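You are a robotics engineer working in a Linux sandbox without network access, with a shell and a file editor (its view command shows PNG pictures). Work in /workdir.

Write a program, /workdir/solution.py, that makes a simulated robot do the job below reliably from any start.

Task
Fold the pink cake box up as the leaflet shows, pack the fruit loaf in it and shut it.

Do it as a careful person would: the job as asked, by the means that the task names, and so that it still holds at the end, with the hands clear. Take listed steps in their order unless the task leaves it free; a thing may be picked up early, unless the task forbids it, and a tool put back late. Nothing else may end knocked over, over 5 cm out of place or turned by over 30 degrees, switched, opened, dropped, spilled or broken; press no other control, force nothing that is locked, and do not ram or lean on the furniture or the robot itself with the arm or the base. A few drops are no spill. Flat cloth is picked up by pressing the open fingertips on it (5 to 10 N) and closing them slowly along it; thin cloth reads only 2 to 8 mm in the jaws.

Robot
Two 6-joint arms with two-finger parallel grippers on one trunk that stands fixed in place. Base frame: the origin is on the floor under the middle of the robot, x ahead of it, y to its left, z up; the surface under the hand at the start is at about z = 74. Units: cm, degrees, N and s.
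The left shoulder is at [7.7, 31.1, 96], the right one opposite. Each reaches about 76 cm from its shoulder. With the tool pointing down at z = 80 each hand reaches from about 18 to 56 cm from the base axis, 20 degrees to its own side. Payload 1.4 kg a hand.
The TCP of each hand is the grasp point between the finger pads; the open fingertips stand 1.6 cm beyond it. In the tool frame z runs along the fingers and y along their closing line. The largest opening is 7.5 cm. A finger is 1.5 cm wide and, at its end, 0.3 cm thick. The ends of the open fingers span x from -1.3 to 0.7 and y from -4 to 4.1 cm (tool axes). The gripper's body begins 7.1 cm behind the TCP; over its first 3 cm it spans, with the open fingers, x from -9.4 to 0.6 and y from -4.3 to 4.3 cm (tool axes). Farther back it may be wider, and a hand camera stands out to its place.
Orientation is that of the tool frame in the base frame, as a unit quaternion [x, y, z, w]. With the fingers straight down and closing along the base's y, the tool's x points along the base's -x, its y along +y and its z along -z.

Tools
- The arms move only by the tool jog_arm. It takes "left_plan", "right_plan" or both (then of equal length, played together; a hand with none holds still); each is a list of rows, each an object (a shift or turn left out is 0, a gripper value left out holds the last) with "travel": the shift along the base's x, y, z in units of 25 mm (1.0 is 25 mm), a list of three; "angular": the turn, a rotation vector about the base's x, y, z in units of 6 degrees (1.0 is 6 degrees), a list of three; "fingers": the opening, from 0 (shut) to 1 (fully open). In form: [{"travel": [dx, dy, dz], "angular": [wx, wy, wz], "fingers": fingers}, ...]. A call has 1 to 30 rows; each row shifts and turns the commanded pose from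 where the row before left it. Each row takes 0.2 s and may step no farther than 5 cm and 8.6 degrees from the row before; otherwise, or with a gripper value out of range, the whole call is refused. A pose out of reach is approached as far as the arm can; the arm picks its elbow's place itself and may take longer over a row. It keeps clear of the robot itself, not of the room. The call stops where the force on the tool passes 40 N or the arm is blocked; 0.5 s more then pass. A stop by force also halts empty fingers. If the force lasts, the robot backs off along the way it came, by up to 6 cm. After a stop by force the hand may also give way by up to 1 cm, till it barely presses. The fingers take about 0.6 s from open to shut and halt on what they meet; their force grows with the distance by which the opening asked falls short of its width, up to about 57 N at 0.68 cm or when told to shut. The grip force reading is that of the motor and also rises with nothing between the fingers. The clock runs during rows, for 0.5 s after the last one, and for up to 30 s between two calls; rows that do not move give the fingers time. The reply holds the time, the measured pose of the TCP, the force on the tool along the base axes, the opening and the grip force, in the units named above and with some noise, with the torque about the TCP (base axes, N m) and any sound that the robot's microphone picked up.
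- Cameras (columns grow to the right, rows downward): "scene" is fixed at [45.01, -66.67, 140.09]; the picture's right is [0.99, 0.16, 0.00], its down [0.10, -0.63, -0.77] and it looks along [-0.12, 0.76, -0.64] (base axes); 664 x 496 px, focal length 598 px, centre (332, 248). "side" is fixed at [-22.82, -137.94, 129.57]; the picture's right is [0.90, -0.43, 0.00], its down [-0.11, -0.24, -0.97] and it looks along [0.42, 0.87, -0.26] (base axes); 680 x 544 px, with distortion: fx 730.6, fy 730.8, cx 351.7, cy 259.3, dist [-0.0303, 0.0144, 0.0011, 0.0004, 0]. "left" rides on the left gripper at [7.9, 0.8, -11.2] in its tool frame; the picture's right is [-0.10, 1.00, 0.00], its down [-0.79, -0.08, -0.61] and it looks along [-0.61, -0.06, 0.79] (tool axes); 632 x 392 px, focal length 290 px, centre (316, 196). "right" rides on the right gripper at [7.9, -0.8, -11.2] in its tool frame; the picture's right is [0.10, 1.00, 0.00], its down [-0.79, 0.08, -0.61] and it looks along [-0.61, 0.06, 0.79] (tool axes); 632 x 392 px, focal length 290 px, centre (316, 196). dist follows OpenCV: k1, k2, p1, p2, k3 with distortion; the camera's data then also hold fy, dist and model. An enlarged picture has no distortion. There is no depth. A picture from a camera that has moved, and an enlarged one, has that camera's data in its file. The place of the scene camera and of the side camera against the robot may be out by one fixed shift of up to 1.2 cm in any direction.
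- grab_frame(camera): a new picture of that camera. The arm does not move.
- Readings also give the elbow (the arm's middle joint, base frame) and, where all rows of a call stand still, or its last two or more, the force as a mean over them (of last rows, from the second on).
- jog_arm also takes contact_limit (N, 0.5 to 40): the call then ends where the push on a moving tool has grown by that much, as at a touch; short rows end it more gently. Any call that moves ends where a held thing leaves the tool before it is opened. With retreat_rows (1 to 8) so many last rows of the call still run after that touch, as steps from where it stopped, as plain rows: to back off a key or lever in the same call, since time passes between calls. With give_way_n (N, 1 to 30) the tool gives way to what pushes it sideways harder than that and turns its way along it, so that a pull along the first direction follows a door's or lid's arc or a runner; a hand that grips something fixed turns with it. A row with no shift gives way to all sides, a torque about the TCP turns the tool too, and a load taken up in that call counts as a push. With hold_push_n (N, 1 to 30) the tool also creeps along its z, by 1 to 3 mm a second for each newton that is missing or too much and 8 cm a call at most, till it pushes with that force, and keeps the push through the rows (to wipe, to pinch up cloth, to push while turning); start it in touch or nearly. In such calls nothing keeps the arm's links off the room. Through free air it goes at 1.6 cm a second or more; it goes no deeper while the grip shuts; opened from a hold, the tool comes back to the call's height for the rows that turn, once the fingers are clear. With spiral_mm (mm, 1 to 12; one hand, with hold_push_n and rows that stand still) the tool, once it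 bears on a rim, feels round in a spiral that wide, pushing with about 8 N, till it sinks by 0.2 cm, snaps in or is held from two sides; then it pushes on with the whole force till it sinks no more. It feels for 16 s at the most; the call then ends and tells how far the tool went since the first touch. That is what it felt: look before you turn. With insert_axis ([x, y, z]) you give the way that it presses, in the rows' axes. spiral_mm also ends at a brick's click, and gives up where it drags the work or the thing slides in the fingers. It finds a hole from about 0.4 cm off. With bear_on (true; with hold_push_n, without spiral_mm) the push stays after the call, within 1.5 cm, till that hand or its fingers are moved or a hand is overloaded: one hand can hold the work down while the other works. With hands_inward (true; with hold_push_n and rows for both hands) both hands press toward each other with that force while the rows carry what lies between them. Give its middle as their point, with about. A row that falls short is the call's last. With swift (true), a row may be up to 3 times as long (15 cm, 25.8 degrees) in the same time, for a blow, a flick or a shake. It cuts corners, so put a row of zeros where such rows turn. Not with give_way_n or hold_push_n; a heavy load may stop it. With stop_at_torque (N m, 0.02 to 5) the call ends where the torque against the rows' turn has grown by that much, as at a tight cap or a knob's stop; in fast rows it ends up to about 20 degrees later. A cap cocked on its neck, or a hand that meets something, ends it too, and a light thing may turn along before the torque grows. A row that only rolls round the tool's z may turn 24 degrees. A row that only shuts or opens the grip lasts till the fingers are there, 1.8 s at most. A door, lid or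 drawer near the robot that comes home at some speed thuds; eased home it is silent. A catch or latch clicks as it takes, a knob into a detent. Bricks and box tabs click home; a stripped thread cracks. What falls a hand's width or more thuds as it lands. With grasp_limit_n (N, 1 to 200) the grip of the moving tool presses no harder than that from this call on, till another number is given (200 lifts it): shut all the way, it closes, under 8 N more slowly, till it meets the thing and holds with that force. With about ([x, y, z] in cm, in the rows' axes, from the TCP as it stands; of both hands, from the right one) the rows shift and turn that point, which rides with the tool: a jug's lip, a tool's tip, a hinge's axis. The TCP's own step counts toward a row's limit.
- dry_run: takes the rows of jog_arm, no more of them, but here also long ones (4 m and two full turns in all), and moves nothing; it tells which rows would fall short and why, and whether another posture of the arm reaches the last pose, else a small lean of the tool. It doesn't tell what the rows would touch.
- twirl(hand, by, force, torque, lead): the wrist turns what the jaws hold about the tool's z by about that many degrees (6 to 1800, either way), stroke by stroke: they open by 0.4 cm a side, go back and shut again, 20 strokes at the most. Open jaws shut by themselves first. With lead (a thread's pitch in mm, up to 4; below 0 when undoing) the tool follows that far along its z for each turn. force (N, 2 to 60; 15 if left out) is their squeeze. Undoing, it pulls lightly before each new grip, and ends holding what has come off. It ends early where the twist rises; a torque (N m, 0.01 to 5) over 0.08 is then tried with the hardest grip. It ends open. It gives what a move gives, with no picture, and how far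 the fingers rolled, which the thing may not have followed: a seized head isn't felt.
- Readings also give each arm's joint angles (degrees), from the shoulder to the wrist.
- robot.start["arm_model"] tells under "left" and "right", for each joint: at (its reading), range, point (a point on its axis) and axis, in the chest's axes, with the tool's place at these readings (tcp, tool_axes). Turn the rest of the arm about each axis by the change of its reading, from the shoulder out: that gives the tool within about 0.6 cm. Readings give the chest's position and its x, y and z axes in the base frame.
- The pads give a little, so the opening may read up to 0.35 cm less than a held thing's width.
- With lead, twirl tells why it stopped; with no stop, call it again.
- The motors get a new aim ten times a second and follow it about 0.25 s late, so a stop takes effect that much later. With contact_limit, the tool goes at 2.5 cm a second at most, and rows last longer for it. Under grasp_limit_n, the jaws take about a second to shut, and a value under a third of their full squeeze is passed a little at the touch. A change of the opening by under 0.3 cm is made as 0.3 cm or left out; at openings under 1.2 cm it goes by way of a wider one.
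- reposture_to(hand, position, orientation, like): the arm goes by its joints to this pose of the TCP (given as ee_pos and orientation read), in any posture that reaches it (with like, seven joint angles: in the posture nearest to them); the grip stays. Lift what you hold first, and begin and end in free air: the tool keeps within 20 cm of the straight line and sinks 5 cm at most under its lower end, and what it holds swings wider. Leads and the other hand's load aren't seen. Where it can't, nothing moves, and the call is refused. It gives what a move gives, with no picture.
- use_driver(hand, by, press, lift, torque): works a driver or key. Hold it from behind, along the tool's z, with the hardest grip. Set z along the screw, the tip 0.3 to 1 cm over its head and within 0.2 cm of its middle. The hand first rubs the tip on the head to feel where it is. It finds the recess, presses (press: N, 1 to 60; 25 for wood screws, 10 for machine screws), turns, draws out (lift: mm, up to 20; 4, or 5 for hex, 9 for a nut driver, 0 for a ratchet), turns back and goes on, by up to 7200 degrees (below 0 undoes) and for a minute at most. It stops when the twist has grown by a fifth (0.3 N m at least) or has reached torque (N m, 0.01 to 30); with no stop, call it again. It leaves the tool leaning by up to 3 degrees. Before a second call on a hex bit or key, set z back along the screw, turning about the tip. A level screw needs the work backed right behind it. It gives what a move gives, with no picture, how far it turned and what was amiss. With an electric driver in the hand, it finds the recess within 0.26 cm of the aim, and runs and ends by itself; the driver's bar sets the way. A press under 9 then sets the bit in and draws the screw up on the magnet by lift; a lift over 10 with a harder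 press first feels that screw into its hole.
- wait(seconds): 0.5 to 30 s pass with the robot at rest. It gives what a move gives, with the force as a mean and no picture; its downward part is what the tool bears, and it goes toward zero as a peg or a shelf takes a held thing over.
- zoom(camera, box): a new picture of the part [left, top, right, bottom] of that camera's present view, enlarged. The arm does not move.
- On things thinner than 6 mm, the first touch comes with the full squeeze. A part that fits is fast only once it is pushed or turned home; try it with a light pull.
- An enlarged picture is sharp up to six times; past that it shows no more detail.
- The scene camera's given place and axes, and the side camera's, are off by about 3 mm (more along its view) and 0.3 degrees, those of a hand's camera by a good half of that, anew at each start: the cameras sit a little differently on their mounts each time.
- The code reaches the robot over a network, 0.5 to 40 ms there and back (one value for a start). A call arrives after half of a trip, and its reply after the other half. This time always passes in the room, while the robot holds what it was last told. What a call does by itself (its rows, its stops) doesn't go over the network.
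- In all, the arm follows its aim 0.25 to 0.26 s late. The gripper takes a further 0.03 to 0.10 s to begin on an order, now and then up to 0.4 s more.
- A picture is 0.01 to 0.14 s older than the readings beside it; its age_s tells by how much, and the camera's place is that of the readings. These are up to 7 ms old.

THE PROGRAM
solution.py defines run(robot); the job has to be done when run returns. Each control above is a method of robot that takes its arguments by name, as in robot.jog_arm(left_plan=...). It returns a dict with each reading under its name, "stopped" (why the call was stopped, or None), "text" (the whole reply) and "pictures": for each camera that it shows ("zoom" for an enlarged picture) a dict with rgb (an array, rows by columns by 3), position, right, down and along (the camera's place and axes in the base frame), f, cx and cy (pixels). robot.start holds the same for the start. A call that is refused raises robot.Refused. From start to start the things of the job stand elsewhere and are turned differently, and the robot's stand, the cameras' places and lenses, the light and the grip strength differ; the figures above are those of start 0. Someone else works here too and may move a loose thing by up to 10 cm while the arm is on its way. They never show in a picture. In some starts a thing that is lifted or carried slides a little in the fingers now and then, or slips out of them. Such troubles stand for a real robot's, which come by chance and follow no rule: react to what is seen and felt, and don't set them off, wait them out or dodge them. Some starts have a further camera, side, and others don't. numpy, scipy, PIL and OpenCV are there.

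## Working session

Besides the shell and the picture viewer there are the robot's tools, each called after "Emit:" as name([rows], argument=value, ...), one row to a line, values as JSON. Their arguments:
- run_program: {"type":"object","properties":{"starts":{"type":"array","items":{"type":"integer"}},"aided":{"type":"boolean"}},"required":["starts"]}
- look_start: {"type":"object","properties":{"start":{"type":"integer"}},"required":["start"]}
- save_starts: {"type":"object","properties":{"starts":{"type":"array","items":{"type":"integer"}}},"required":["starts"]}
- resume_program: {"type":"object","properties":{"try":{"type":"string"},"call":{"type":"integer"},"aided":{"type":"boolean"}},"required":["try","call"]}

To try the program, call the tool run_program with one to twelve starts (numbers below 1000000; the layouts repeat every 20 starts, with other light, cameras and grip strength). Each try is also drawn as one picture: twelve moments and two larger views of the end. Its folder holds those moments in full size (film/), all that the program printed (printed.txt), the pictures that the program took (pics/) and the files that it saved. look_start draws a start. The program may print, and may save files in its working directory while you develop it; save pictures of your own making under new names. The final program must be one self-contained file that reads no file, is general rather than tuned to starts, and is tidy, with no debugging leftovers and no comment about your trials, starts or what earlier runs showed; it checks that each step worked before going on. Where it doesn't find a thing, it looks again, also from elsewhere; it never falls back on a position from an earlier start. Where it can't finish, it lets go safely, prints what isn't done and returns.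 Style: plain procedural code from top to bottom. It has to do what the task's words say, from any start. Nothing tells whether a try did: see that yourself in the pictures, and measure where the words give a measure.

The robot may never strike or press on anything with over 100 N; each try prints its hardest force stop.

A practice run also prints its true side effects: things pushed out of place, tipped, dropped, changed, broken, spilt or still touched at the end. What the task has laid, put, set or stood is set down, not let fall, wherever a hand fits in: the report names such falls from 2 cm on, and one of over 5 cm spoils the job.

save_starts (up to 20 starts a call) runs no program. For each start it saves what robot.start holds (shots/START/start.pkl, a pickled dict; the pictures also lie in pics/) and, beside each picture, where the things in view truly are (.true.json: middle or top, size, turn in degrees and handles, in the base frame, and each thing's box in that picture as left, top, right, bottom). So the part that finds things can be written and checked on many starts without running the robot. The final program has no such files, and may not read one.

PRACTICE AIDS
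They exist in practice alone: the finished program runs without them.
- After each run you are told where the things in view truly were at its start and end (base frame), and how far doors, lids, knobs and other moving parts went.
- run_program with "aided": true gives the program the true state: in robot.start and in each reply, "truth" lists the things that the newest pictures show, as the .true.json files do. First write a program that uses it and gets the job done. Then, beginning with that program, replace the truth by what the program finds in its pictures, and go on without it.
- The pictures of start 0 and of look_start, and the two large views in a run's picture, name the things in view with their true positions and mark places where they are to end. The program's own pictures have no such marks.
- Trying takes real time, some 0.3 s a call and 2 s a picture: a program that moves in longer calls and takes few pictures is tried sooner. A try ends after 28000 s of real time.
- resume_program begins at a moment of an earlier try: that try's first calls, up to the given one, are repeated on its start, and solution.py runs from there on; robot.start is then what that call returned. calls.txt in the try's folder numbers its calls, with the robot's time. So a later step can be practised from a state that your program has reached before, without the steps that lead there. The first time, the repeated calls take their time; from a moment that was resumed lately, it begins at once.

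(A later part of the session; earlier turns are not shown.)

```bash
cd /workdir; ls; wc -l src/*.py tools/*.py
```

```text
__pycache__
mk.sh
pics
runs
shots
show.sh
solution.py
src
start0
tools
v
   76 src/dev.py
  181 src/est.py
   24 src/exp1.py
    4 src/exp2.py
    3 src/exp3.py
   77 src/kin.py
   93 src/model.py
  206 src/move.py
  103 src/see.py
  279 src/task.py
    3 tools/base.py
   18 tools/dbg.py
   10 tools/gap.py
    6 tools/m.py
  111 tools/mock.py
   15 tools/mont.py
   26 tools/opt.py
    7 tools/rect.py
   25 tools/selfc.py
   12 tools/selfc2.py
 1279 total
```

```bash
cd /workdir; cat src/task.py
```

```text
# ---------------------------------------------------------------- folding

DOWN = np.array([0.0, 0.0, -1.0])


def other(hand):
    return HANDS[hand == 'left']


def sided(s, point, facing, lean=0.0, toward=0.0, **options):
    """hand_at for the box's right side (s = 1), or its mirror image for the left (s = -1)."""
    if s < 0:
        point, facing, toward = np.array(point, float) * [-1, 1, 1], 180 - facing, 180 - toward
    return hand_at(point, facing, lean, toward, **options)


def pad(T, width, outward):
    """The inner face of that fingertip which lies in the given direction."""
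    return TIP + [0, np.sign(T[:3, 1] @ outward) * width / 2, 0]


def cos(deg):
    return np.cos(np.radians(deg))


def sin(deg):
    return np.sin(np.radians(deg))


def press(hand, T, force=22.0):
    """Holds the card down with the shut fingertips."""
    move({hand: raised(T, 0.6)}, 6, free=True)
    move({hand: [T, T]}, 3, push={hand: [0 * DOWN, force * DOWN]})


def let_go(hand, dz=3.0):
    T = S['aim'][hand]
    move({hand: [T, raised(T, dz)]}, 8)
    loosen((0.3, 1))


def lift_edge(hand, E, length, facing, width=4.0, force=14.0, lean=12.0):
    """Breaks a flat panel's crease: a pad bears on its cut edge and carries it up, while the other hand holds the card down.
    The frame E lies on the crease, its x along the panel. The hand starts over the table beyond the edge."""
    out, holder = E[:3, 0], other(hand)
    ref = pad(hand_at([0, 0, 0], facing, frame=E), width, out)
    held = S['push'][holder]

    def at(x, z):
        return hand_at([x, 0, z], facing, lean, 0, ref, E)
    move({hand: [at(length + 0.65, 0)] * 2}, 3, push={hand: [0 * DOWN, 4 * DOWN]}, ref=ref)
    say('down', hand)
    move({hand: at(length, 0), holder: S['aim'][holder]}, 1, push={hand: 3 * DOWN - force * out, holder: held + force / 3 * out}, ref=ref)
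    say('in', hand)
    path, forces = [], []
    for a in np.linspace(0, 66, 12)[1:]:
        along, normal = cos(a) * out - sin(a) * DOWN, -sin(a) * out - cos(a) * DOWN
        path.append(at(length * cos(a) + 0.1 * sin(a), CARD / 2 + length * sin(a) - 0.1 * cos(a)))
        forces.append(-force * np.interp(a, [24, 66], [1, 0.6]) * along + 3 * min(1, a / 14) * normal)
    move({hand: path}, 1.5, push={hand: forces}, ref=ref)
    say('up', hand)
    move({hand: at(length, length), holder: S['aim'][holder]}, push={holder: held}, ref=ref)
    say('off', hand)


def edge_start(E, length, facing, width=4.0, lean=12.0, z=2.0):
    return hand_at([length + 0.65, 0, z], facing, lean, 0, pad(hand_at([0, 0, 0], facing, frame=E), width, E[:3, 0]), E)


def crease_frame(x, y, azimuth):
    return box() @ pose(turn([0, 0, 1], azimuth), [x, y, 0])


def wrap(deg):
    return (deg + 180) % 360 - 180


def over(x, y, z, facing=180.0, lean=0.0, toward=0.0):
    """hand_at in the base frame."""
    return hand_at([x, y, z], facing, lean, toward, frame=pose(p=[0, 0, TABLE + CARD / 2]))


def slide(tracks, force=13.0):
    """Presses shut fingertips on the card and drags it: {hand: points on the table}."""
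    travel({h: over(*t[0], 2) for h, t in tracks.items()}, 5, width={h: 0 for h in tracks})
    move({h: [over(*t[0], CARD)] * 2 for h, t in tracks.items()}, 3, push={h: [0 * DOWN, force * DOWN] for h in tracks})
    paths, pushes = {}, {}
    for h, t in tracks.items():
        d = np.diff(t, axis=0)
        pull = np.c_[0.56 * d / np.maximum(np.linalg.norm(d, axis=1), 0.05)[:, None], -np.ones(len(d))] * force
        paths[h], pushes[h] = [over(*p, CARD) for p in t], np.vstack([pull[0], pull])
    move(paths, 7, push=pushes)
    move({h: [S['aim'][h], S['aim'][h], raised(S['aim'][h], 4)] for h in tracks}, 8, push={h: [force / 2 * DOWN, 0 * DOWN, 0 * DOWN] for h in tracks})


def place_blank(goal):
    """Drags the flat blank to where both hands can work on it, turning it well away from the things around."""
    middle = np.array([0, 3.0, 0])
    for _ in range(10):
        here, yaw = apply(box(), middle)[:2], S['x'][2]
        spin = wrap(goal[2] - yaw)
        there = np.array([38.0, 2.0]) if abs(spin) > 35 else apply(box_frame(*goal), middle)[:2]
        if abs(spin) < 3 and np.linalg.norm(there - here) < 1:
            return
        if here[1] > 9:
            spin, there = 0.0, np.array([38.0, 2.0])
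            start = box()[:2, 3]
            travel({'right': over(32, -26, 14)})
            slide({'left': np.linspace(start, start + (there - here) / 0.9, 5)})
        else:
            spin = np.clip(spin, -50, 50)
            lead = np.radians(spin / 0.8)
            centre = box()[:2, 3]
            steps = np.linspace(0, 1, 7)[:, None]
            arm = lambda s: (centre - here) @ [1, 1j] + s * 10.5j * np.exp(-0.5j * lead)
            tracks = {h: here + steps * (there - here) / 0.85 + (arm(s) * np.exp(1j * lead * steps)).view(float)
                      for h, s in zip(HANDS, (1, -1))}
            slide(tracks)
        S['x'][:3] = *(there - turn([0, 0, 1], yaw + spin)[:2, :2] @ middle[:2]), yaw + spin
        loosen((0.3 + 0.12 * np.linalg.norm(there - here), 2 + 0.2 * abs(spin) + 0.4 * np.linalg.norm(there - here)))
        travel({'left': over(box()[0, 3], box()[1, 3] + 12, 16), 'right': over(box()[0, 3], box()[1, 3] - 12, 16)})
        look('left', 'right', reaches=(70, 50, 35, 25, 15, 8, 5, 3, 3)); sync('slid')
    raise Failed('the blank does not come to the working place')


def survey(tag, y=-4.0):
    travel({'right': sided(1, [12, y, 14], -85), 'left': sided(-1, [12, y, 14], -85)})
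    views = look('left', 'right', reaches=(25, 15, 8, 5, 3, 3))
    sync(tag)
    if tag == 'front':
        for v in views: keep(tag, v, True)


def fold_side(s):
    name, hand = ('sideR', 'right') if s > 0 else ('sideL', 'left')
    holder = other(hand)
    spot = lambda z: sided(s, [-4, -1, z], -90, 12, 180)
    crease = lambda: crease_frame(7.65 * s, -2, 90 - 90 * s)
    travel({holder: spot(7), hand: edge_start(crease(), 5.3, -90 * s, z=7)}, 8, width={holder: 0, hand: 4})
    look('left', 'right'); sync('hover')
    move({holder: spot(2), hand: edge_start(crease(), 5.3, -90 * s)}, 8, free=True)
    press(holder, spot(0.25))
    lift_edge(hand, crease(), 5.3, -90 * s)
    at = lambda x, z: sided(s, [x, -2.5, z], -90, 40, 0)
    move({hand: [edge_start(crease(), 6.5, -90 * s, z=4.7), at(15, 4), at(14.5, 0.8)]}, width={hand: [4, 0, 0]}, free=True)
    move({hand: at(11.5, 0.8)}, 5)
    arc = [at(7.65 + 4 * cos(a), CARD / 2 + 4 * sin(a)) for a in np.linspace(20, 158, 11)]
    move({hand: arc}, 7)
    expect(6, **{name: 140}); say('over', hand)
    wait(20)
    move({hand: arc[:4:-1] + [at(10.5, 6.5)]}, 8)
    expect(8, **{name: 84})
    let_go(holder, 6)
    say(name)
    survey(name)


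def fold_ear(s, t):
    """Takes an ear by its top and turns it in, past square, as it springs back."""
    name, hand = ('f' if t < 0 else 'b') + ('earR' if s > 0 else 'earL'), 'right' if s > 0 else 'left'
    holder = other(hand)

    def at(a, z=3.4, place=None):
        place = a if place is None else place
        return sided(s, [7.65 - 3.7 * sin(place), t * (4.82 + 3.7 * cos(place)), z], -t * (90 - a), 25, -t * (90 - a))
    first, last = next(a for a in range(30, 70, 3) if all(posture(hand, at(a - 3, z, p)) is not None for z, p in ((8, 0), (3.4, a)))), 150
    spot = lambda z: sided(s, [-3.9, 6.8, z], -112, 13, 175)
    travel({holder: spot(7), hand: at(first, 7.5, 0)}, 8, width={holder: 0, hand: 7.5})
    say('above %d' % first, hand)
    look('left', 'right'); sync('ear')
    move({holder: spot(2), hand: at(first, 7, 0)}, 8, free=True)
    press(holder, spot(0.25), 16)
    move({hand: at(first, place=0)}, 6, free=True)
    say('round', hand)
    move({hand: at(first)}, 3, width={hand: 1.5})
    grip(4, **{hand: 0})
    expect(4, **{name: first, 'side' + name[-1]: 90}); say('gripped', hand)
    move({hand: [at(a) for a in np.linspace(first, last, 11)[1:]]}, 5)
    expect(4, **{name: last}); say('turned', hand)
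    pass
    wait(8)
    move({hand: [at(a) for a in np.linspace(last, 90, 6)[1:]]}, 6)
    grip(**{hand: 2})
    expect(6, **{name: 88})
    move({hand: at(90, 8)}, 8)
    let_go(holder, 6)
    say(name)
    survey(name)


def carry_box(hand, point, facing, stops):
    """Takes the box by the top of a wall and slides it through poses (x, y, yaw) on the table."""
    at = lambda z: hand_at([*point, z], facing)
    travel({hand: at(8), other(hand): over(30, 22 if hand == 'right' else -22, 14)}, 9, width={hand: 3})
    look(hand); sync('carry')
    move({hand: [at(7.5), at(3.8)]}, 6, free=True)
    grip(4, **{hand: 0})
    say('held', hand)
    hold = np.linalg.inv(box()) @ S['aim'][hand]
    stops = np.vstack([S['x'][:3], stops])
    move({hand: [box_frame(*p) @ hold for a, b in zip(stops, stops[1:]) for p in np.linspace(a, b, 5)[1:]]}, 8, free=True)
    settle(hand)
    S['x'][:3] = stops[-1]
    loosen((0.6, 3))
    grip(**{hand: 3})
    move({hand: at(9)}, 8, free=True)
    say('carried', hand)


def fold_front():
    hand, holder, X = 'right', 'left', -2.6
    spot = lambda z: hand_at([X, 0, z], 180, 20, 100)
    crease = lambda: crease_frame(X, -11.13, -90)
    travel({holder: spot(7), hand: edge_start(crease(), 5.42, -90, z=7)}, 8, width={holder: 0, hand: 4})
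    say('above', hand)
    look('left', 'right'); sync('front')
    move({holder: spot(2), hand: edge_start(crease(), 5.42, -90)}, 8, free=True)
    press(holder, spot(0.25), 22)
    lift_edge(hand, crease(), 5.42, -90)

    def at(f, a, r, width=0.0):
        return hand_at([X, -5.15 - 5.75 * cos(f) - r * cos(a), 0.14 + 5.75 * sin(f) + r * sin(a)], 180, 90 - max(a, 58), -90, TIP - [0, width / 2, 0])
    move({hand: [at(0, 30, 9, 4), at(0, 4, 7.5, 4)]}, 8, free=True)
    move({hand: [at(0, 8, 4.2, 4), at(0, 30, 3.6, 4), at(0, 55, 3.3, 3), at(0, 68, 3.2, 1), at(0, 68, 3.2)]}, 4, width={hand: [4, 4, 3, 1, 0]},
         push={hand: 2 * box()[:3, 1]})
    grip(3, **{hand: 0})
    expect(4, inner=40, top=30); say('gripped', hand)
    move({hand: [at(f, 68, 3.2) for f in np.linspace(0, 72, 7)[1:]]}, 5)
    expect(4, front=72, inner=0, top=0); say('raised', hand); snap('raised', 'side', 'right')
    wait(3)
    move({hand: at(40, 58, 3.2)}, 5)
    grip(**{hand: 3})
    move({hand: [at(40, 58, 7.5), pusher(-18, 8), pusher(-17, 4)]}, width={hand: [3, 0, 0]}, free=True)
    expect(4, front=35, inner=15); say('released', hand); snap('released', 'side', 'right')
    checkpoint('lifted')
    roll_front()


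def pusher(y, z, width=0.0, lean=40.0):
    """The pose in which the inner fingertip is at this place before the front wall, the hand leaning outward."""
    return hand_at([-2.6, y, z], 180, lean, -90, TIP + [0, width / 2, 0])


def roll_front():
    hand, holder = 'right', 'left'
    let_go(holder, 1.5)
    spot = lambda z: hand_at([-3, 2.9, z], 180, 35, 95)
    move({holder: spot(1.5)}, 6, free=True)
    press(holder, spot(0.25), 18)
    move({hand: [pusher(-5.15 - r * cos(a), r * sin(a)) for a, r in ((28, 7.8), (50, 7.6), (70, 7.5), (91, 7.5))]}, 6)
    expect(4, front=90, inner=0); say('upright', hand); snap('upright', 'side', 'right')

    def roll(a, top, r, lean, force):
        y = -5.15 + 0.68 * sin(top) + r * sin(a) - 0.14 * cos(a)
        z = 5.44 + 0.68 * cos(top) + r * cos(a) + 0.14 * sin(a)
        width = (y + 5.3) / cos(lean) + np.interp(a, [90, 135], [1, 0])
        move({hand: pusher(y, z, width, lean)}, 2, width={hand: width}, slips=3,
             push={hand: force * box()[:3, :3] @ [0, max(0, cos(a)), -sin(a)]})
        expect(4, top=top, inner=a - top); say('roll%d' % a, hand)
    for step in ((35, 15, 1.5, 40, 9), (60, 38, 1.5, 35, 11), (90, 65, 1.6, 22, 11)):
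        roll(*step)
    snap('level', 'side', 'right')
    checkpoint('level')
    let_go(holder, 1)
    move({holder: [hand_at([-3, 7, 7], 180, 33, 95), hand_at([-3, 16, 10], 180)]}, free=True)
    for step in ((105, 80, 1.7, 14, 11), (120, 88, 1.9, 8, 10), (135, 88, 2.5, 4, 8), (150, 88, 3.2, 0, 8), (165, 80, 3.6, 0, 15)):
        roll(*step)
    snap('inner', 'side', 'right')
    move({hand: pusher(-4.33, 1.85, 0.96, 0)}, 2, width={hand: 0.8}, push={hand: 8 * DOWN}, slips=3)
    say('home', hand)
    grip(6, **{hand: 0}, slips=3)
    say('squeezed', hand)
    snap('squeezed', 'side', 'right')
    checkpoint('squeezed')
    grip(4, **{hand: 2.5})
    say('opened', hand)
    snap('end', 'side', 'right')
```

```bash
cd /workdir; cat src/model.py src/move.py src/dev.py
```

```text
import cv2

TABLE = 74.0
CARD = 0.28


def sym(half):
    return half + [(-x, y) for x, y in half[::-1]]


def make_panels():
    """Panels of the flat blank in its own frame (x to its right side, y to the lid, z from mid-card):
    parent, a point on the crease, the crease's axis, outline."""
    P = {'base': (None, None, None, sym([(7.65, -5.15), (7.65, 5.15)])),
         'front': ('base', (0, -5.15), (-1, 0), sym([(7.8, -10.45), (7.8, -5.15)])),
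         'top': ('front', (0, -10.45), (-1, 0), sym([(7.4, -11.13), (7.4, -10.45)])),
         'inner': ('top', (0, -11.13), (-1, 0),
                   sym([(2.35, -16.25), (2.55, -16.55), (5.75, -16.55), (5.95, -16.25), (7.1, -16.25), (7.35, -11.13)])),
         'back': ('base', (0, 5.15), (1, 0), sym([(7.68, 5.15), (7.68, 10.46)])),
         'lid': ('back', (0, 10.46), (1, 0), sym([(7.25, 10.46), (7.25, 19.8)])),
         'flap': ('lid', (0, 19.8), (1, 0), sym([(6.7, 19.8), (5.6, 24.3)]))}
    wing = [(7.25, 11.15), (8.2, 11.3), (9.1, 11.9), (10.0, 12.85), (10.9, 14.25), (11.8, 16.15), (11.8, 17.4), (7.25, 19.1)]
    for s, n in ((1, 'R'), (-1, 'L')):
        P['side' + n] = ('base', (7.65 * s, 0), (0, -s), [(s * x, y) for x, y in
                         [(7.65, -4.85), (12.97, -4.85), (12.97, 4.85), (7.65, 4.85)]])
        P['wing' + n] = ('lid', (7.22 * s, 0), (0, -s), [(s * x, y) for x, y in wing])
        for t, m in ((-1, 'fear'), (1, 'bear')):
            P[m + n] = ('side' + n, (0, 4.82 * t), (t, 0), [(s * x, t * y) for x, y in
                        [(7.98, 4.85), (12.8, 4.85), (12.8, 8.85), (11.85, 10.83), (7.98, 10.83)]])
    out = {}
    for name, (parent, point, axis, poly) in P.items():
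        poly = np.array(poly, float)
        if cv2.contourArea(poly.astype(np.float32), True) < 0:
            poly = poly[::-1]
        out[name] = {'parent': parent, 'poly': poly,
                     'point': parent and np.r_[point, 0.0], 'axis': parent and np.r_[axis, 0.0]}
    return out


PANELS = make_panels()
CREASES = [n for n in PANELS if n != 'base']
SLOTS = [np.array([(a, -4.75), (a, -4.3), (b, -4.3), (b, -4.75)]) for a, b in ((2.38, 6.03), (-6.03, -2.38))]


def box_frame(x, y, yaw):
    return pose(turn([0, 0, 1], yaw), [x, y, TABLE + CARD / 2])


def panel_frames(B, angles):
    F = {'base': B}
    for n in CREASES:
        p = PANELS[n]
        F[n] = F[p['parent']] @ hinge(p['point'], p['axis'], angles.get(n, 0.0))
    return F


def apply(T, P):
    return np.asarray(P, float) @ T[:3, :3].T + T[:3, 3]


def camera_pose(pic):
    U, _, Vt = np.linalg.svd(np.array([pic['right'], pic['down'], pic['along']]).T)
    return pose(U @ Vt, pic['position'])


def project(pic, C, P):
    Q = (np.asarray(P, float) - C[:3, 3]) @ C[:3, :3]
    z = np.maximum(Q[..., 2], 0.5)
    return np.stack([pic['cx'] + pic['f'] * Q[..., 0] / z, pic['cy'] + pic['f'] * Q[..., 1] / z], -1) - 0.5


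def outline_samples(step=0.45):
    """Points along the panels' outlines: (panel, place, outward normal, is it a cut edge)."""
    out = {}
    for name, p in PANELS.items():
        rows = []
        for poly in [p['poly']] + (SLOTS if name == 'base' else []):
            for a, b in zip(poly, np.roll(poly, -1, 0)):
                L = np.linalg.norm(b - a)
                n = np.array([b[1] - a[1], a[0] - b[0]]) / L
                k = int(L / step)
                for t in (np.arange(k) + 0.5) / max(k, 1):
                    x = a + t * (b - a)
                    probe = tuple(x + 0.12 * n)
                    joined = poly is p['poly'] and any(
                        (o == p['parent'] or PANELS[o]['parent'] == name) and
                        cv2.pointPolygonTest(PANELS[o]['poly'].astype(np.float32), probe, False) > 0 for o in PANELS)
                    rows.append([*x, *n, not joined])
        out[name] = np.array(rows)
    return out


SAMPLES = outline_samples()


# ---------------------------------------------------------------- moving the arms

TIP = np.array([0.0, 0.0, 1.6])
STIFFNESS = np.array([80.0, 80, 80, 10, 10, 10])


class Failed(Exception):
    """A step can't be done."""


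def start_motion(robot):
    r = robot.start
    S.update(robot=robot, reading=r, arm={h: load_arm(r, h) for h in HANDS}, width={h: r[h + '_width'] for h in HANDS},
             lag={h: np.array([[0.45, 1.6, 1.1, 1.1, 0.45, 0.6], [-0.45, -1.9, -1.3, -1.3, -0.45, -0.6]]) for h in HANDS},
             command={}, goal={}, aim={}, way={}, run={}, push={}, strain={})
    for h in HANDS:
        take_over(h)


def joints(hand):
    return inverse(S['arm'][hand], read_pose(S['reading'], hand), read_joints(S['reading'], hand))[0]


def take_over(hand):
    """Starts the hand's command afresh from where it stands."""
    S['command'][hand], S['goal'][hand] = joints(hand), joints(hand)
    S['aim'][hand], S['way'][hand], S['run'][hand] = tool(hand), np.zeros(6), np.zeros(6)
    S['push'][hand], S['strain'][hand] = np.zeros(3), np.zeros(6)


def strain(hand, q, force, ref):
    """By how many degrees the soft joints must be led for a point of the hand to push with a force."""
    T, J, _ = forward(S['arm'][hand], q, True)
    torque = np.degrees(J[:3]).T @ force + J[3:].T @ np.cross(T[:3, :3] @ ref, force)
    return np.degrees(torque / 100 / STIFFNESS)


def solve(hand, T, q):
    """The joint readings at which the hand truly has this pose, or None."""
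    arm = S['arm'][hand]
    for _ in range(3):
        last = q
        q, miss = inverse(arm, nudged(T, -error_basis(hand, q) @ S['x'][ERROR_AT[hand]]), q)
        if np.abs(q - last).max() < 1:
            break
    room = np.minimum(q - arm['range'][:, 0], arm['range'][:, 1] - q)
    return q if miss < 0.01 and (room > [3, 3, 8, 3, 3, 3]).all() else None


def between(A, B, t):
    return pose(Rot.from_rotvec(t * rotvec(B[:3, :3] @ A[:3, :3].T), degrees=True).as_matrix() @ A[:3, :3],
                A[:3, 3] + t * (B[:3, 3] - A[:3, 3]))


def send(commands, widths, slips=0, **options):
    """Plays joint commands ({hand: list}) and finger openings ({hand: list}) as rows."""
    rows = {h: [] for h in commands}
    last = {h: forward(S['arm'][h], S['command'][h]) for h in commands}
    for i in range(len(next(iter(commands.values())))):
        steps = {}
        for h in commands:
            T = forward(S['arm'][h], commands[h][i])
            steps[h], last[h] = (T[:3, 3] - last[h][:3, 3], rotvec(T[:3, :3] @ last[h][:3, :3].T)), T
        n = int(max(max(np.linalg.norm(d) / 4.8, np.linalg.norm(w) / 8.4) for d, w in steps.values())) + 1
        for h, (d, w) in steps.items():
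            row = {'travel': (d / n / 2.5).tolist(), 'angular': (w / n / 6).tolist()}
            if h in widths:
                row['fingers'] = float(np.clip(widths[h][i] / 7.5, 0, 1))
            rows[h] += [row] * n
    for at in range(0, len(next(iter(rows.values()))), 30):
        r = S['reading'] = S['robot'].jog_arm(**{h + '_plan': rows[h][at:at + 30] for h in rows}, **options)
        trouble = r['stopped'] or next((k + ': ' + str(r[k]) for k in r if 'out of reach' in k), None)
        if trouble and 'left the tool' in trouble and slips:
            S['command'].update({h: joints(h) for h in commands})
            return send({h: c[-1:] * 2 for h, c in commands.items()}, {h: w[-1:] * 2 for h, w in widths.items()}, slips - 1, **options)
        if trouble:
            for h in commands:
                take_over(h)
            raise Failed(trouble)
    for h in commands:
        S['command'][h] = commands[h][-1]
        S['width'][h] = widths[h][-1] if h in widths else S['width'][h]


def follow(goals, widths=None, strains=None, free=False, rest=1, **options):
    """Leads the arms through joint goals, each command ahead of its goal by the joint's friction."""
    commands, widths = {}, {h: list(w) + [w[-1]] * rest for h, w in (widths or {}).items()}
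    for h, path in goals.items():
        commands[h], c = [], S['command'][h]
        for q, lead in zip(path, strains[h] if strains else np.zeros((len(path), 6))):
            d = q - S['goal'][h]
            give = d + 0.05 * (lead - S['strain'][h])
            way = np.where(np.abs(give) > 0.01, np.sign(give), S['way'][h])
            c = np.where(way == S['way'][h], c + d - S['strain'][h], q + np.where(way > 0, *S['lag'][h])) + lead
            S['strain'][h] = lead
            S['run'][h] = np.where(way == S['way'][h], S['run'][h], 0) + np.abs(d)
            S['goal'][h], S['way'][h] = q, way
            commands[h].append(c)
        commands[h] += [c] * rest
    send(commands, widths, **options)
    for h in goals if free else ():
        lead = S['command'][h] - joints(h)
        for j in np.nonzero(S['run'][h] > 1.5)[0]:
            lag = S['lag'][h][int(S['way'][h][j] < 0)]
            lag[j] += 0.4 * np.clip(lead[j] - lag[j], -1, 1)


def move(paths, speed=12.0, width=None, push=None, ref=TIP, **options):
    """Moves the hands together along straight lines through true poses ({hand: pose or list})."""
    paths = {h: [S['aim'][h]] + (p if isinstance(p, list) else [p]) for h, p in paths.items()}
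    goals, widths = {h: [] for h in paths}, {h: [] for h in width or {}}
    opening = {h: [S['width'][h]] + list(np.broadcast_to(w, len(paths[h]) - 1)) for h, w in (width or {}).items()}
    forces = {h: np.vstack([S['push'][h], np.broadcast_to((push or {}).get(h, np.zeros(3)), (len(p) - 1, 3))])
              for h, p in paths.items()}
    strains = {h: [] for h in paths}
    for k in range(len(next(iter(paths.values()))) - 1):
        far = max(max(np.linalg.norm(p[k + 1][:3, 3] - p[k][:3, 3]) / (0.2 * speed), np.linalg.norm(forces[h][k + 1] - forces[h][k]) / 4,
                      np.linalg.norm(rotvec(p[k + 1][:3, :3] @ p[k][:3, :3].T)) / min(7.0, 1.2 * speed)) for h, p in paths.items())
        n = max(1, int(far + 0.999))
        for h, p in paths.items():
            for t in np.arange(1, n + 1) / n:
                q = solve(h, between(p[k], p[k + 1], t), goals[h][-1] if goals[h] else S['goal'][h])
                if q is None:
                    raise Failed('the %s hand does not reach %s' % (h, p[k + 1][:3, 3].round(1)))
                goals[h].append(q)
                strains[h].append(strain(h, q, forces[h][k] + t * (forces[h][k + 1] - forces[h][k]), ref))
                if h in widths:
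                    widths[h].append(opening[h][k] + t * (opening[h][k + 1] - opening[h][k]))
    for h, p in paths.items():
        S['aim'][h], S['push'][h] = p[-1], forces[h][-1]
    follow(goals, widths, strains, **options)


def settle(*hands, within=0.1):
    """Corrects free hands till they are where they are meant to be."""
    for _ in range(3):
        commands = {}
        for h in hands:
            T, A = tool(h), S['aim'][h]
            if np.linalg.norm(apply(T, TIP) - apply(A, TIP)) > within or np.linalg.norm(rotvec(T[:3, :3] @ A[:3, :3].T)) > 1.2:
                q = solve(h, A, S['goal'][h])
                if q is None:
                    continue
                miss = q - joints(h)
                way = np.where(np.abs(miss) > 0.08, np.sign(miss), S['way'][h])
                c = np.where(way == S['way'][h], S['command'][h] + miss, q + np.where(way > 0, *S['lag'][h]))
                S['goal'][h], S['way'][h], S['run'][h] = q, way, np.zeros(6)
                commands[h] = [c] * 2
        if not commands:
            return
        send(commands, {})


def grip(rest=3, **widths):
    options = {k: widths.pop(k) for k in list(widths) if k not in HANDS}
    send({h: [S['command'][h]] * rest for h in widths}, {h: [w] * rest for h, w in widths.items()}, **options)


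def posture(hand, T):
    """Joint readings for a pose, whatever the arm's present posture."""
    foot = S['arm'][hand]['point'][0]
    swing = np.degrees(np.arctan2(T[1, 3] - foot[1], T[0, 3] - foot[0]))
    for roll in (0, -80, 80):
        q = solve(hand, T, np.array([swing, 30, 90, 50, 90, roll]))
        if q is not None:
            return q
    return None


def travel(targets, height=8.0, width=None, speed=18.0):
    """Takes free hands up, over at a height above the table, and down to poses."""
    def lifted(T):
        return raised(T, max(0.0, TABLE + height - apply(T, TIP)[2]))
    move({h: lifted(S['aim'][h]) for h in targets}, speed, free=True)
    ends = {h: posture(h, lifted(T)) for h, T in targets.items()}
    for h, q in ends.items():
        if q is None:
            raise Failed('the %s hand does not reach %s' % (h, lifted(targets[h])[:3, 3].round(1)))
    n = int(max(np.abs((q - S['goal'][h]) / [4, 4, 5, 6, 6, 7]).max() for h, q in ends.items())) + 1
    follow({h: np.linspace(S['goal'][h], q, n + 1)[1:] for h, q in ends.items()},
           {h: np.linspace(S['width'][h], w, n + 1)[1:] for h, w in (width or {}).items()}, free=True)
    S['aim'].update({h: lifted(T) for h, T in targets.items()})
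    if any(not np.allclose(S['aim'][h], T) for h, T in targets.items()):
        move(targets, min(speed, 10), free=True)


def wait(seconds):
    S['reading'] = S['robot'].wait(seconds=seconds)


def hand_at(point, facing, lean=0.0, toward=0.0, ref=TIP, frame=None):
    """The tool pose, in the box's frame, with its point ref at the given point (z from the table), its camera side
    turned to the azimuth facing, and its body leaning by lean degrees to the azimuth toward."""
    R = turn([-np.sin(np.radians(toward)), np.cos(np.radians(toward)), 0], lean) @ turn([0, 0, 1], facing) @ np.diag([1.0, -1, -1])
    return (box() if frame is None else frame) @ pose(R, np.asarray(point, float) - [0, 0, CARD / 2] - R @ ref)


def raised(T, dz):
    return pose(p=[0, 0, dz]) @ T


def tip(hand, ref=TIP):
    """Where a point of the hand is, in the box's frame with z from the table."""
    return apply(np.linalg.inv(box()) @ tool(hand), ref) + [0, 0, CARD / 2]


# ---- dev helpers
import pickle, time
np.set_printoptions(precision=2, suppress=True, linewidth=200)
NAMES={'front wall':'front','wall top':'top','inner wall':'inner','back wall':'back','lid':'lid','lid flap':'flap','right side':'sideR','left side':'sideL','right lid wing':'wingR','left lid wing':'wingL','right front ear':'fearR','left front ear':'fearL','right back ear':'bearR','left back ear':'bearL'}
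def true_angles(r=None):
    r=r or S['reading']
    return {NAMES[t['name'][14:]]:t['now'] for t in r.get('truth',[]) if t['name'][14:] in NAMES}
def true_box(r=None):
    r=r or S['reading']
    for t in r.get('truth',[]):
        if t['name']=='pink cake box': return t
def say(tag,*hands):
    r=S['reading']; b=true_box()
    s='%s t%.0f '%(tag,r['clock'])+' '.join('%s %.0f'%(k,v) for k,v in sorted(true_angles().items()) if abs(v)>0.7)
    if b: s+=' | box %s %s tilt %s'%(b['centre'],b['yaw'],b['tilt'])
    for h in hands:
        A=S['aim'][h];T=tool(h)
        s+=' | %s tip %s off %s rot %.1f F %s w %.2f'%(h[0],tip(h),(apply(T,TIP)-apply(A,TIP))@box()[:3,:3],np.linalg.norm(rotvec(T[:3,:3]@A[:3,:3].T)),np.array(r[h+'_force'])@box()[:3,:3],r[h+'_width'])
    print(s)
SN=[0]
def snap(tag,*names,radius=15):
    for n in names:
        v=grab(n,box()[:3,3]+[0,0,3],radius); keep(tag+'_'+n,v)
def keep(tag,v,overlay=False):
    SN[0]+=1
    im=draw(v,box(),dict(zip(CREASES,S['x'][3:17])),1) if overlay else v['pic']['rgb']
    cv2.imwrite('s%02d_%s.jpg'%(SN[0],tag),im[:,:,::-1])
def dump(name='state.pkl'):
    pickle.dump({k:v for k,v in S.items() if k!='robot'},open(name,'wb'))
def begin(robot):
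    start_estimate(); start_motion(robot)
    for h in HANDS: calibrate_mount(h,robot.start['pictures'][h])
    B=truth_box(robot.start['truth']); S['x'][:3]=B[0,3],B[1,3],np.degrees(np.arctan2(B[1,0],B[0,0]))
    S['P'][:3,:3]=np.diag([0.05,0.05,0.1])**2
    vs=[view_of(h,robot.start['pictures'][h]) for h in HANDS]
    S['x'],S['P']=fit(vs,S['x'],(40,30,20,12,8,5,3,3))
    for h in HANDS: S['aim'][h]=tool(h)
LOG=[]
class Counted:
    def __init__(s,robot,n=0): s._r=robot; s.n=n; s.start=robot.start; s.Refused=robot.Refused
    def __getattr__(s,k):
        f=getattr(s._r,k)
        def g(**kw):
            s.n+=1
            return f(**kw)
        return g
_send=send
def send(commands,widths,*a,**o):
    if a: print('  slip stop')
    q0={h:joints(h) for h in commands}; c0=dict(S['command'])
    _send(commands,widths,*a,**o)
    for l in S['reading']['text'].split('\n'):
        if any(k in l for k in ('sound','heard','microph','click','thud')): print('  SOUND',l[:150],[k for k in S['reading'] if 'sound' in k or 'hear' in k])
    for h in commands: LOG.append(dict(h=h,q0=q0[h],c0=c0[h],cmds=np.array(commands[h]),goal=S['goal'][h].copy(),way=S['way'][h].copy(),run=S['run'][h].copy(),q=joints(h),F=S['reading'][h+'_force'],M=S['reading'][h+'_torque'],tag=S.get('tag')))
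def checkpoint(name):
    S['calls']=S['robot'].n; S['start']=S['robot'].start
    dump('cp_%s.pkl'%name); print('CHECKPOINT',name,'call',S['calls'])
def restore(robot,path):
    S.update(pickle.load(open(path,'rb'))); robot.n=S['calls']; robot.start=S['start']; S['robot']=robot
def run(robot):
    import contextlib
    with open('log.txt','w') as f, contextlib.redirect_stdout(f):
        try: main(Counted(robot))
        except Exception:
            import traceback; print(traceback.format_exc()[-900:])
    pickle.dump(LOG,open('moves.pkl','wb'))
MOCK=False
def sync(tag,force=True):
    b=true_box(); t=true_angles()
    s='  est %s: box %s'%(tag,S['x'][:3]-[b['centre'][0],b['centre'][1],b['yaw']] if b else None)
    sd=np.sqrt(np.diag(S['P']))
    s+=' '+' '.join('%s %.0f/%.0f'%(k,angle(k),v) for k,v in sorted(t.items()) if abs(angle(k)-v)>2.5)
    print(s)
    if force: expect(2,**{k:v for k,v in t.items() if abs(angle(k)-v)>4})
```

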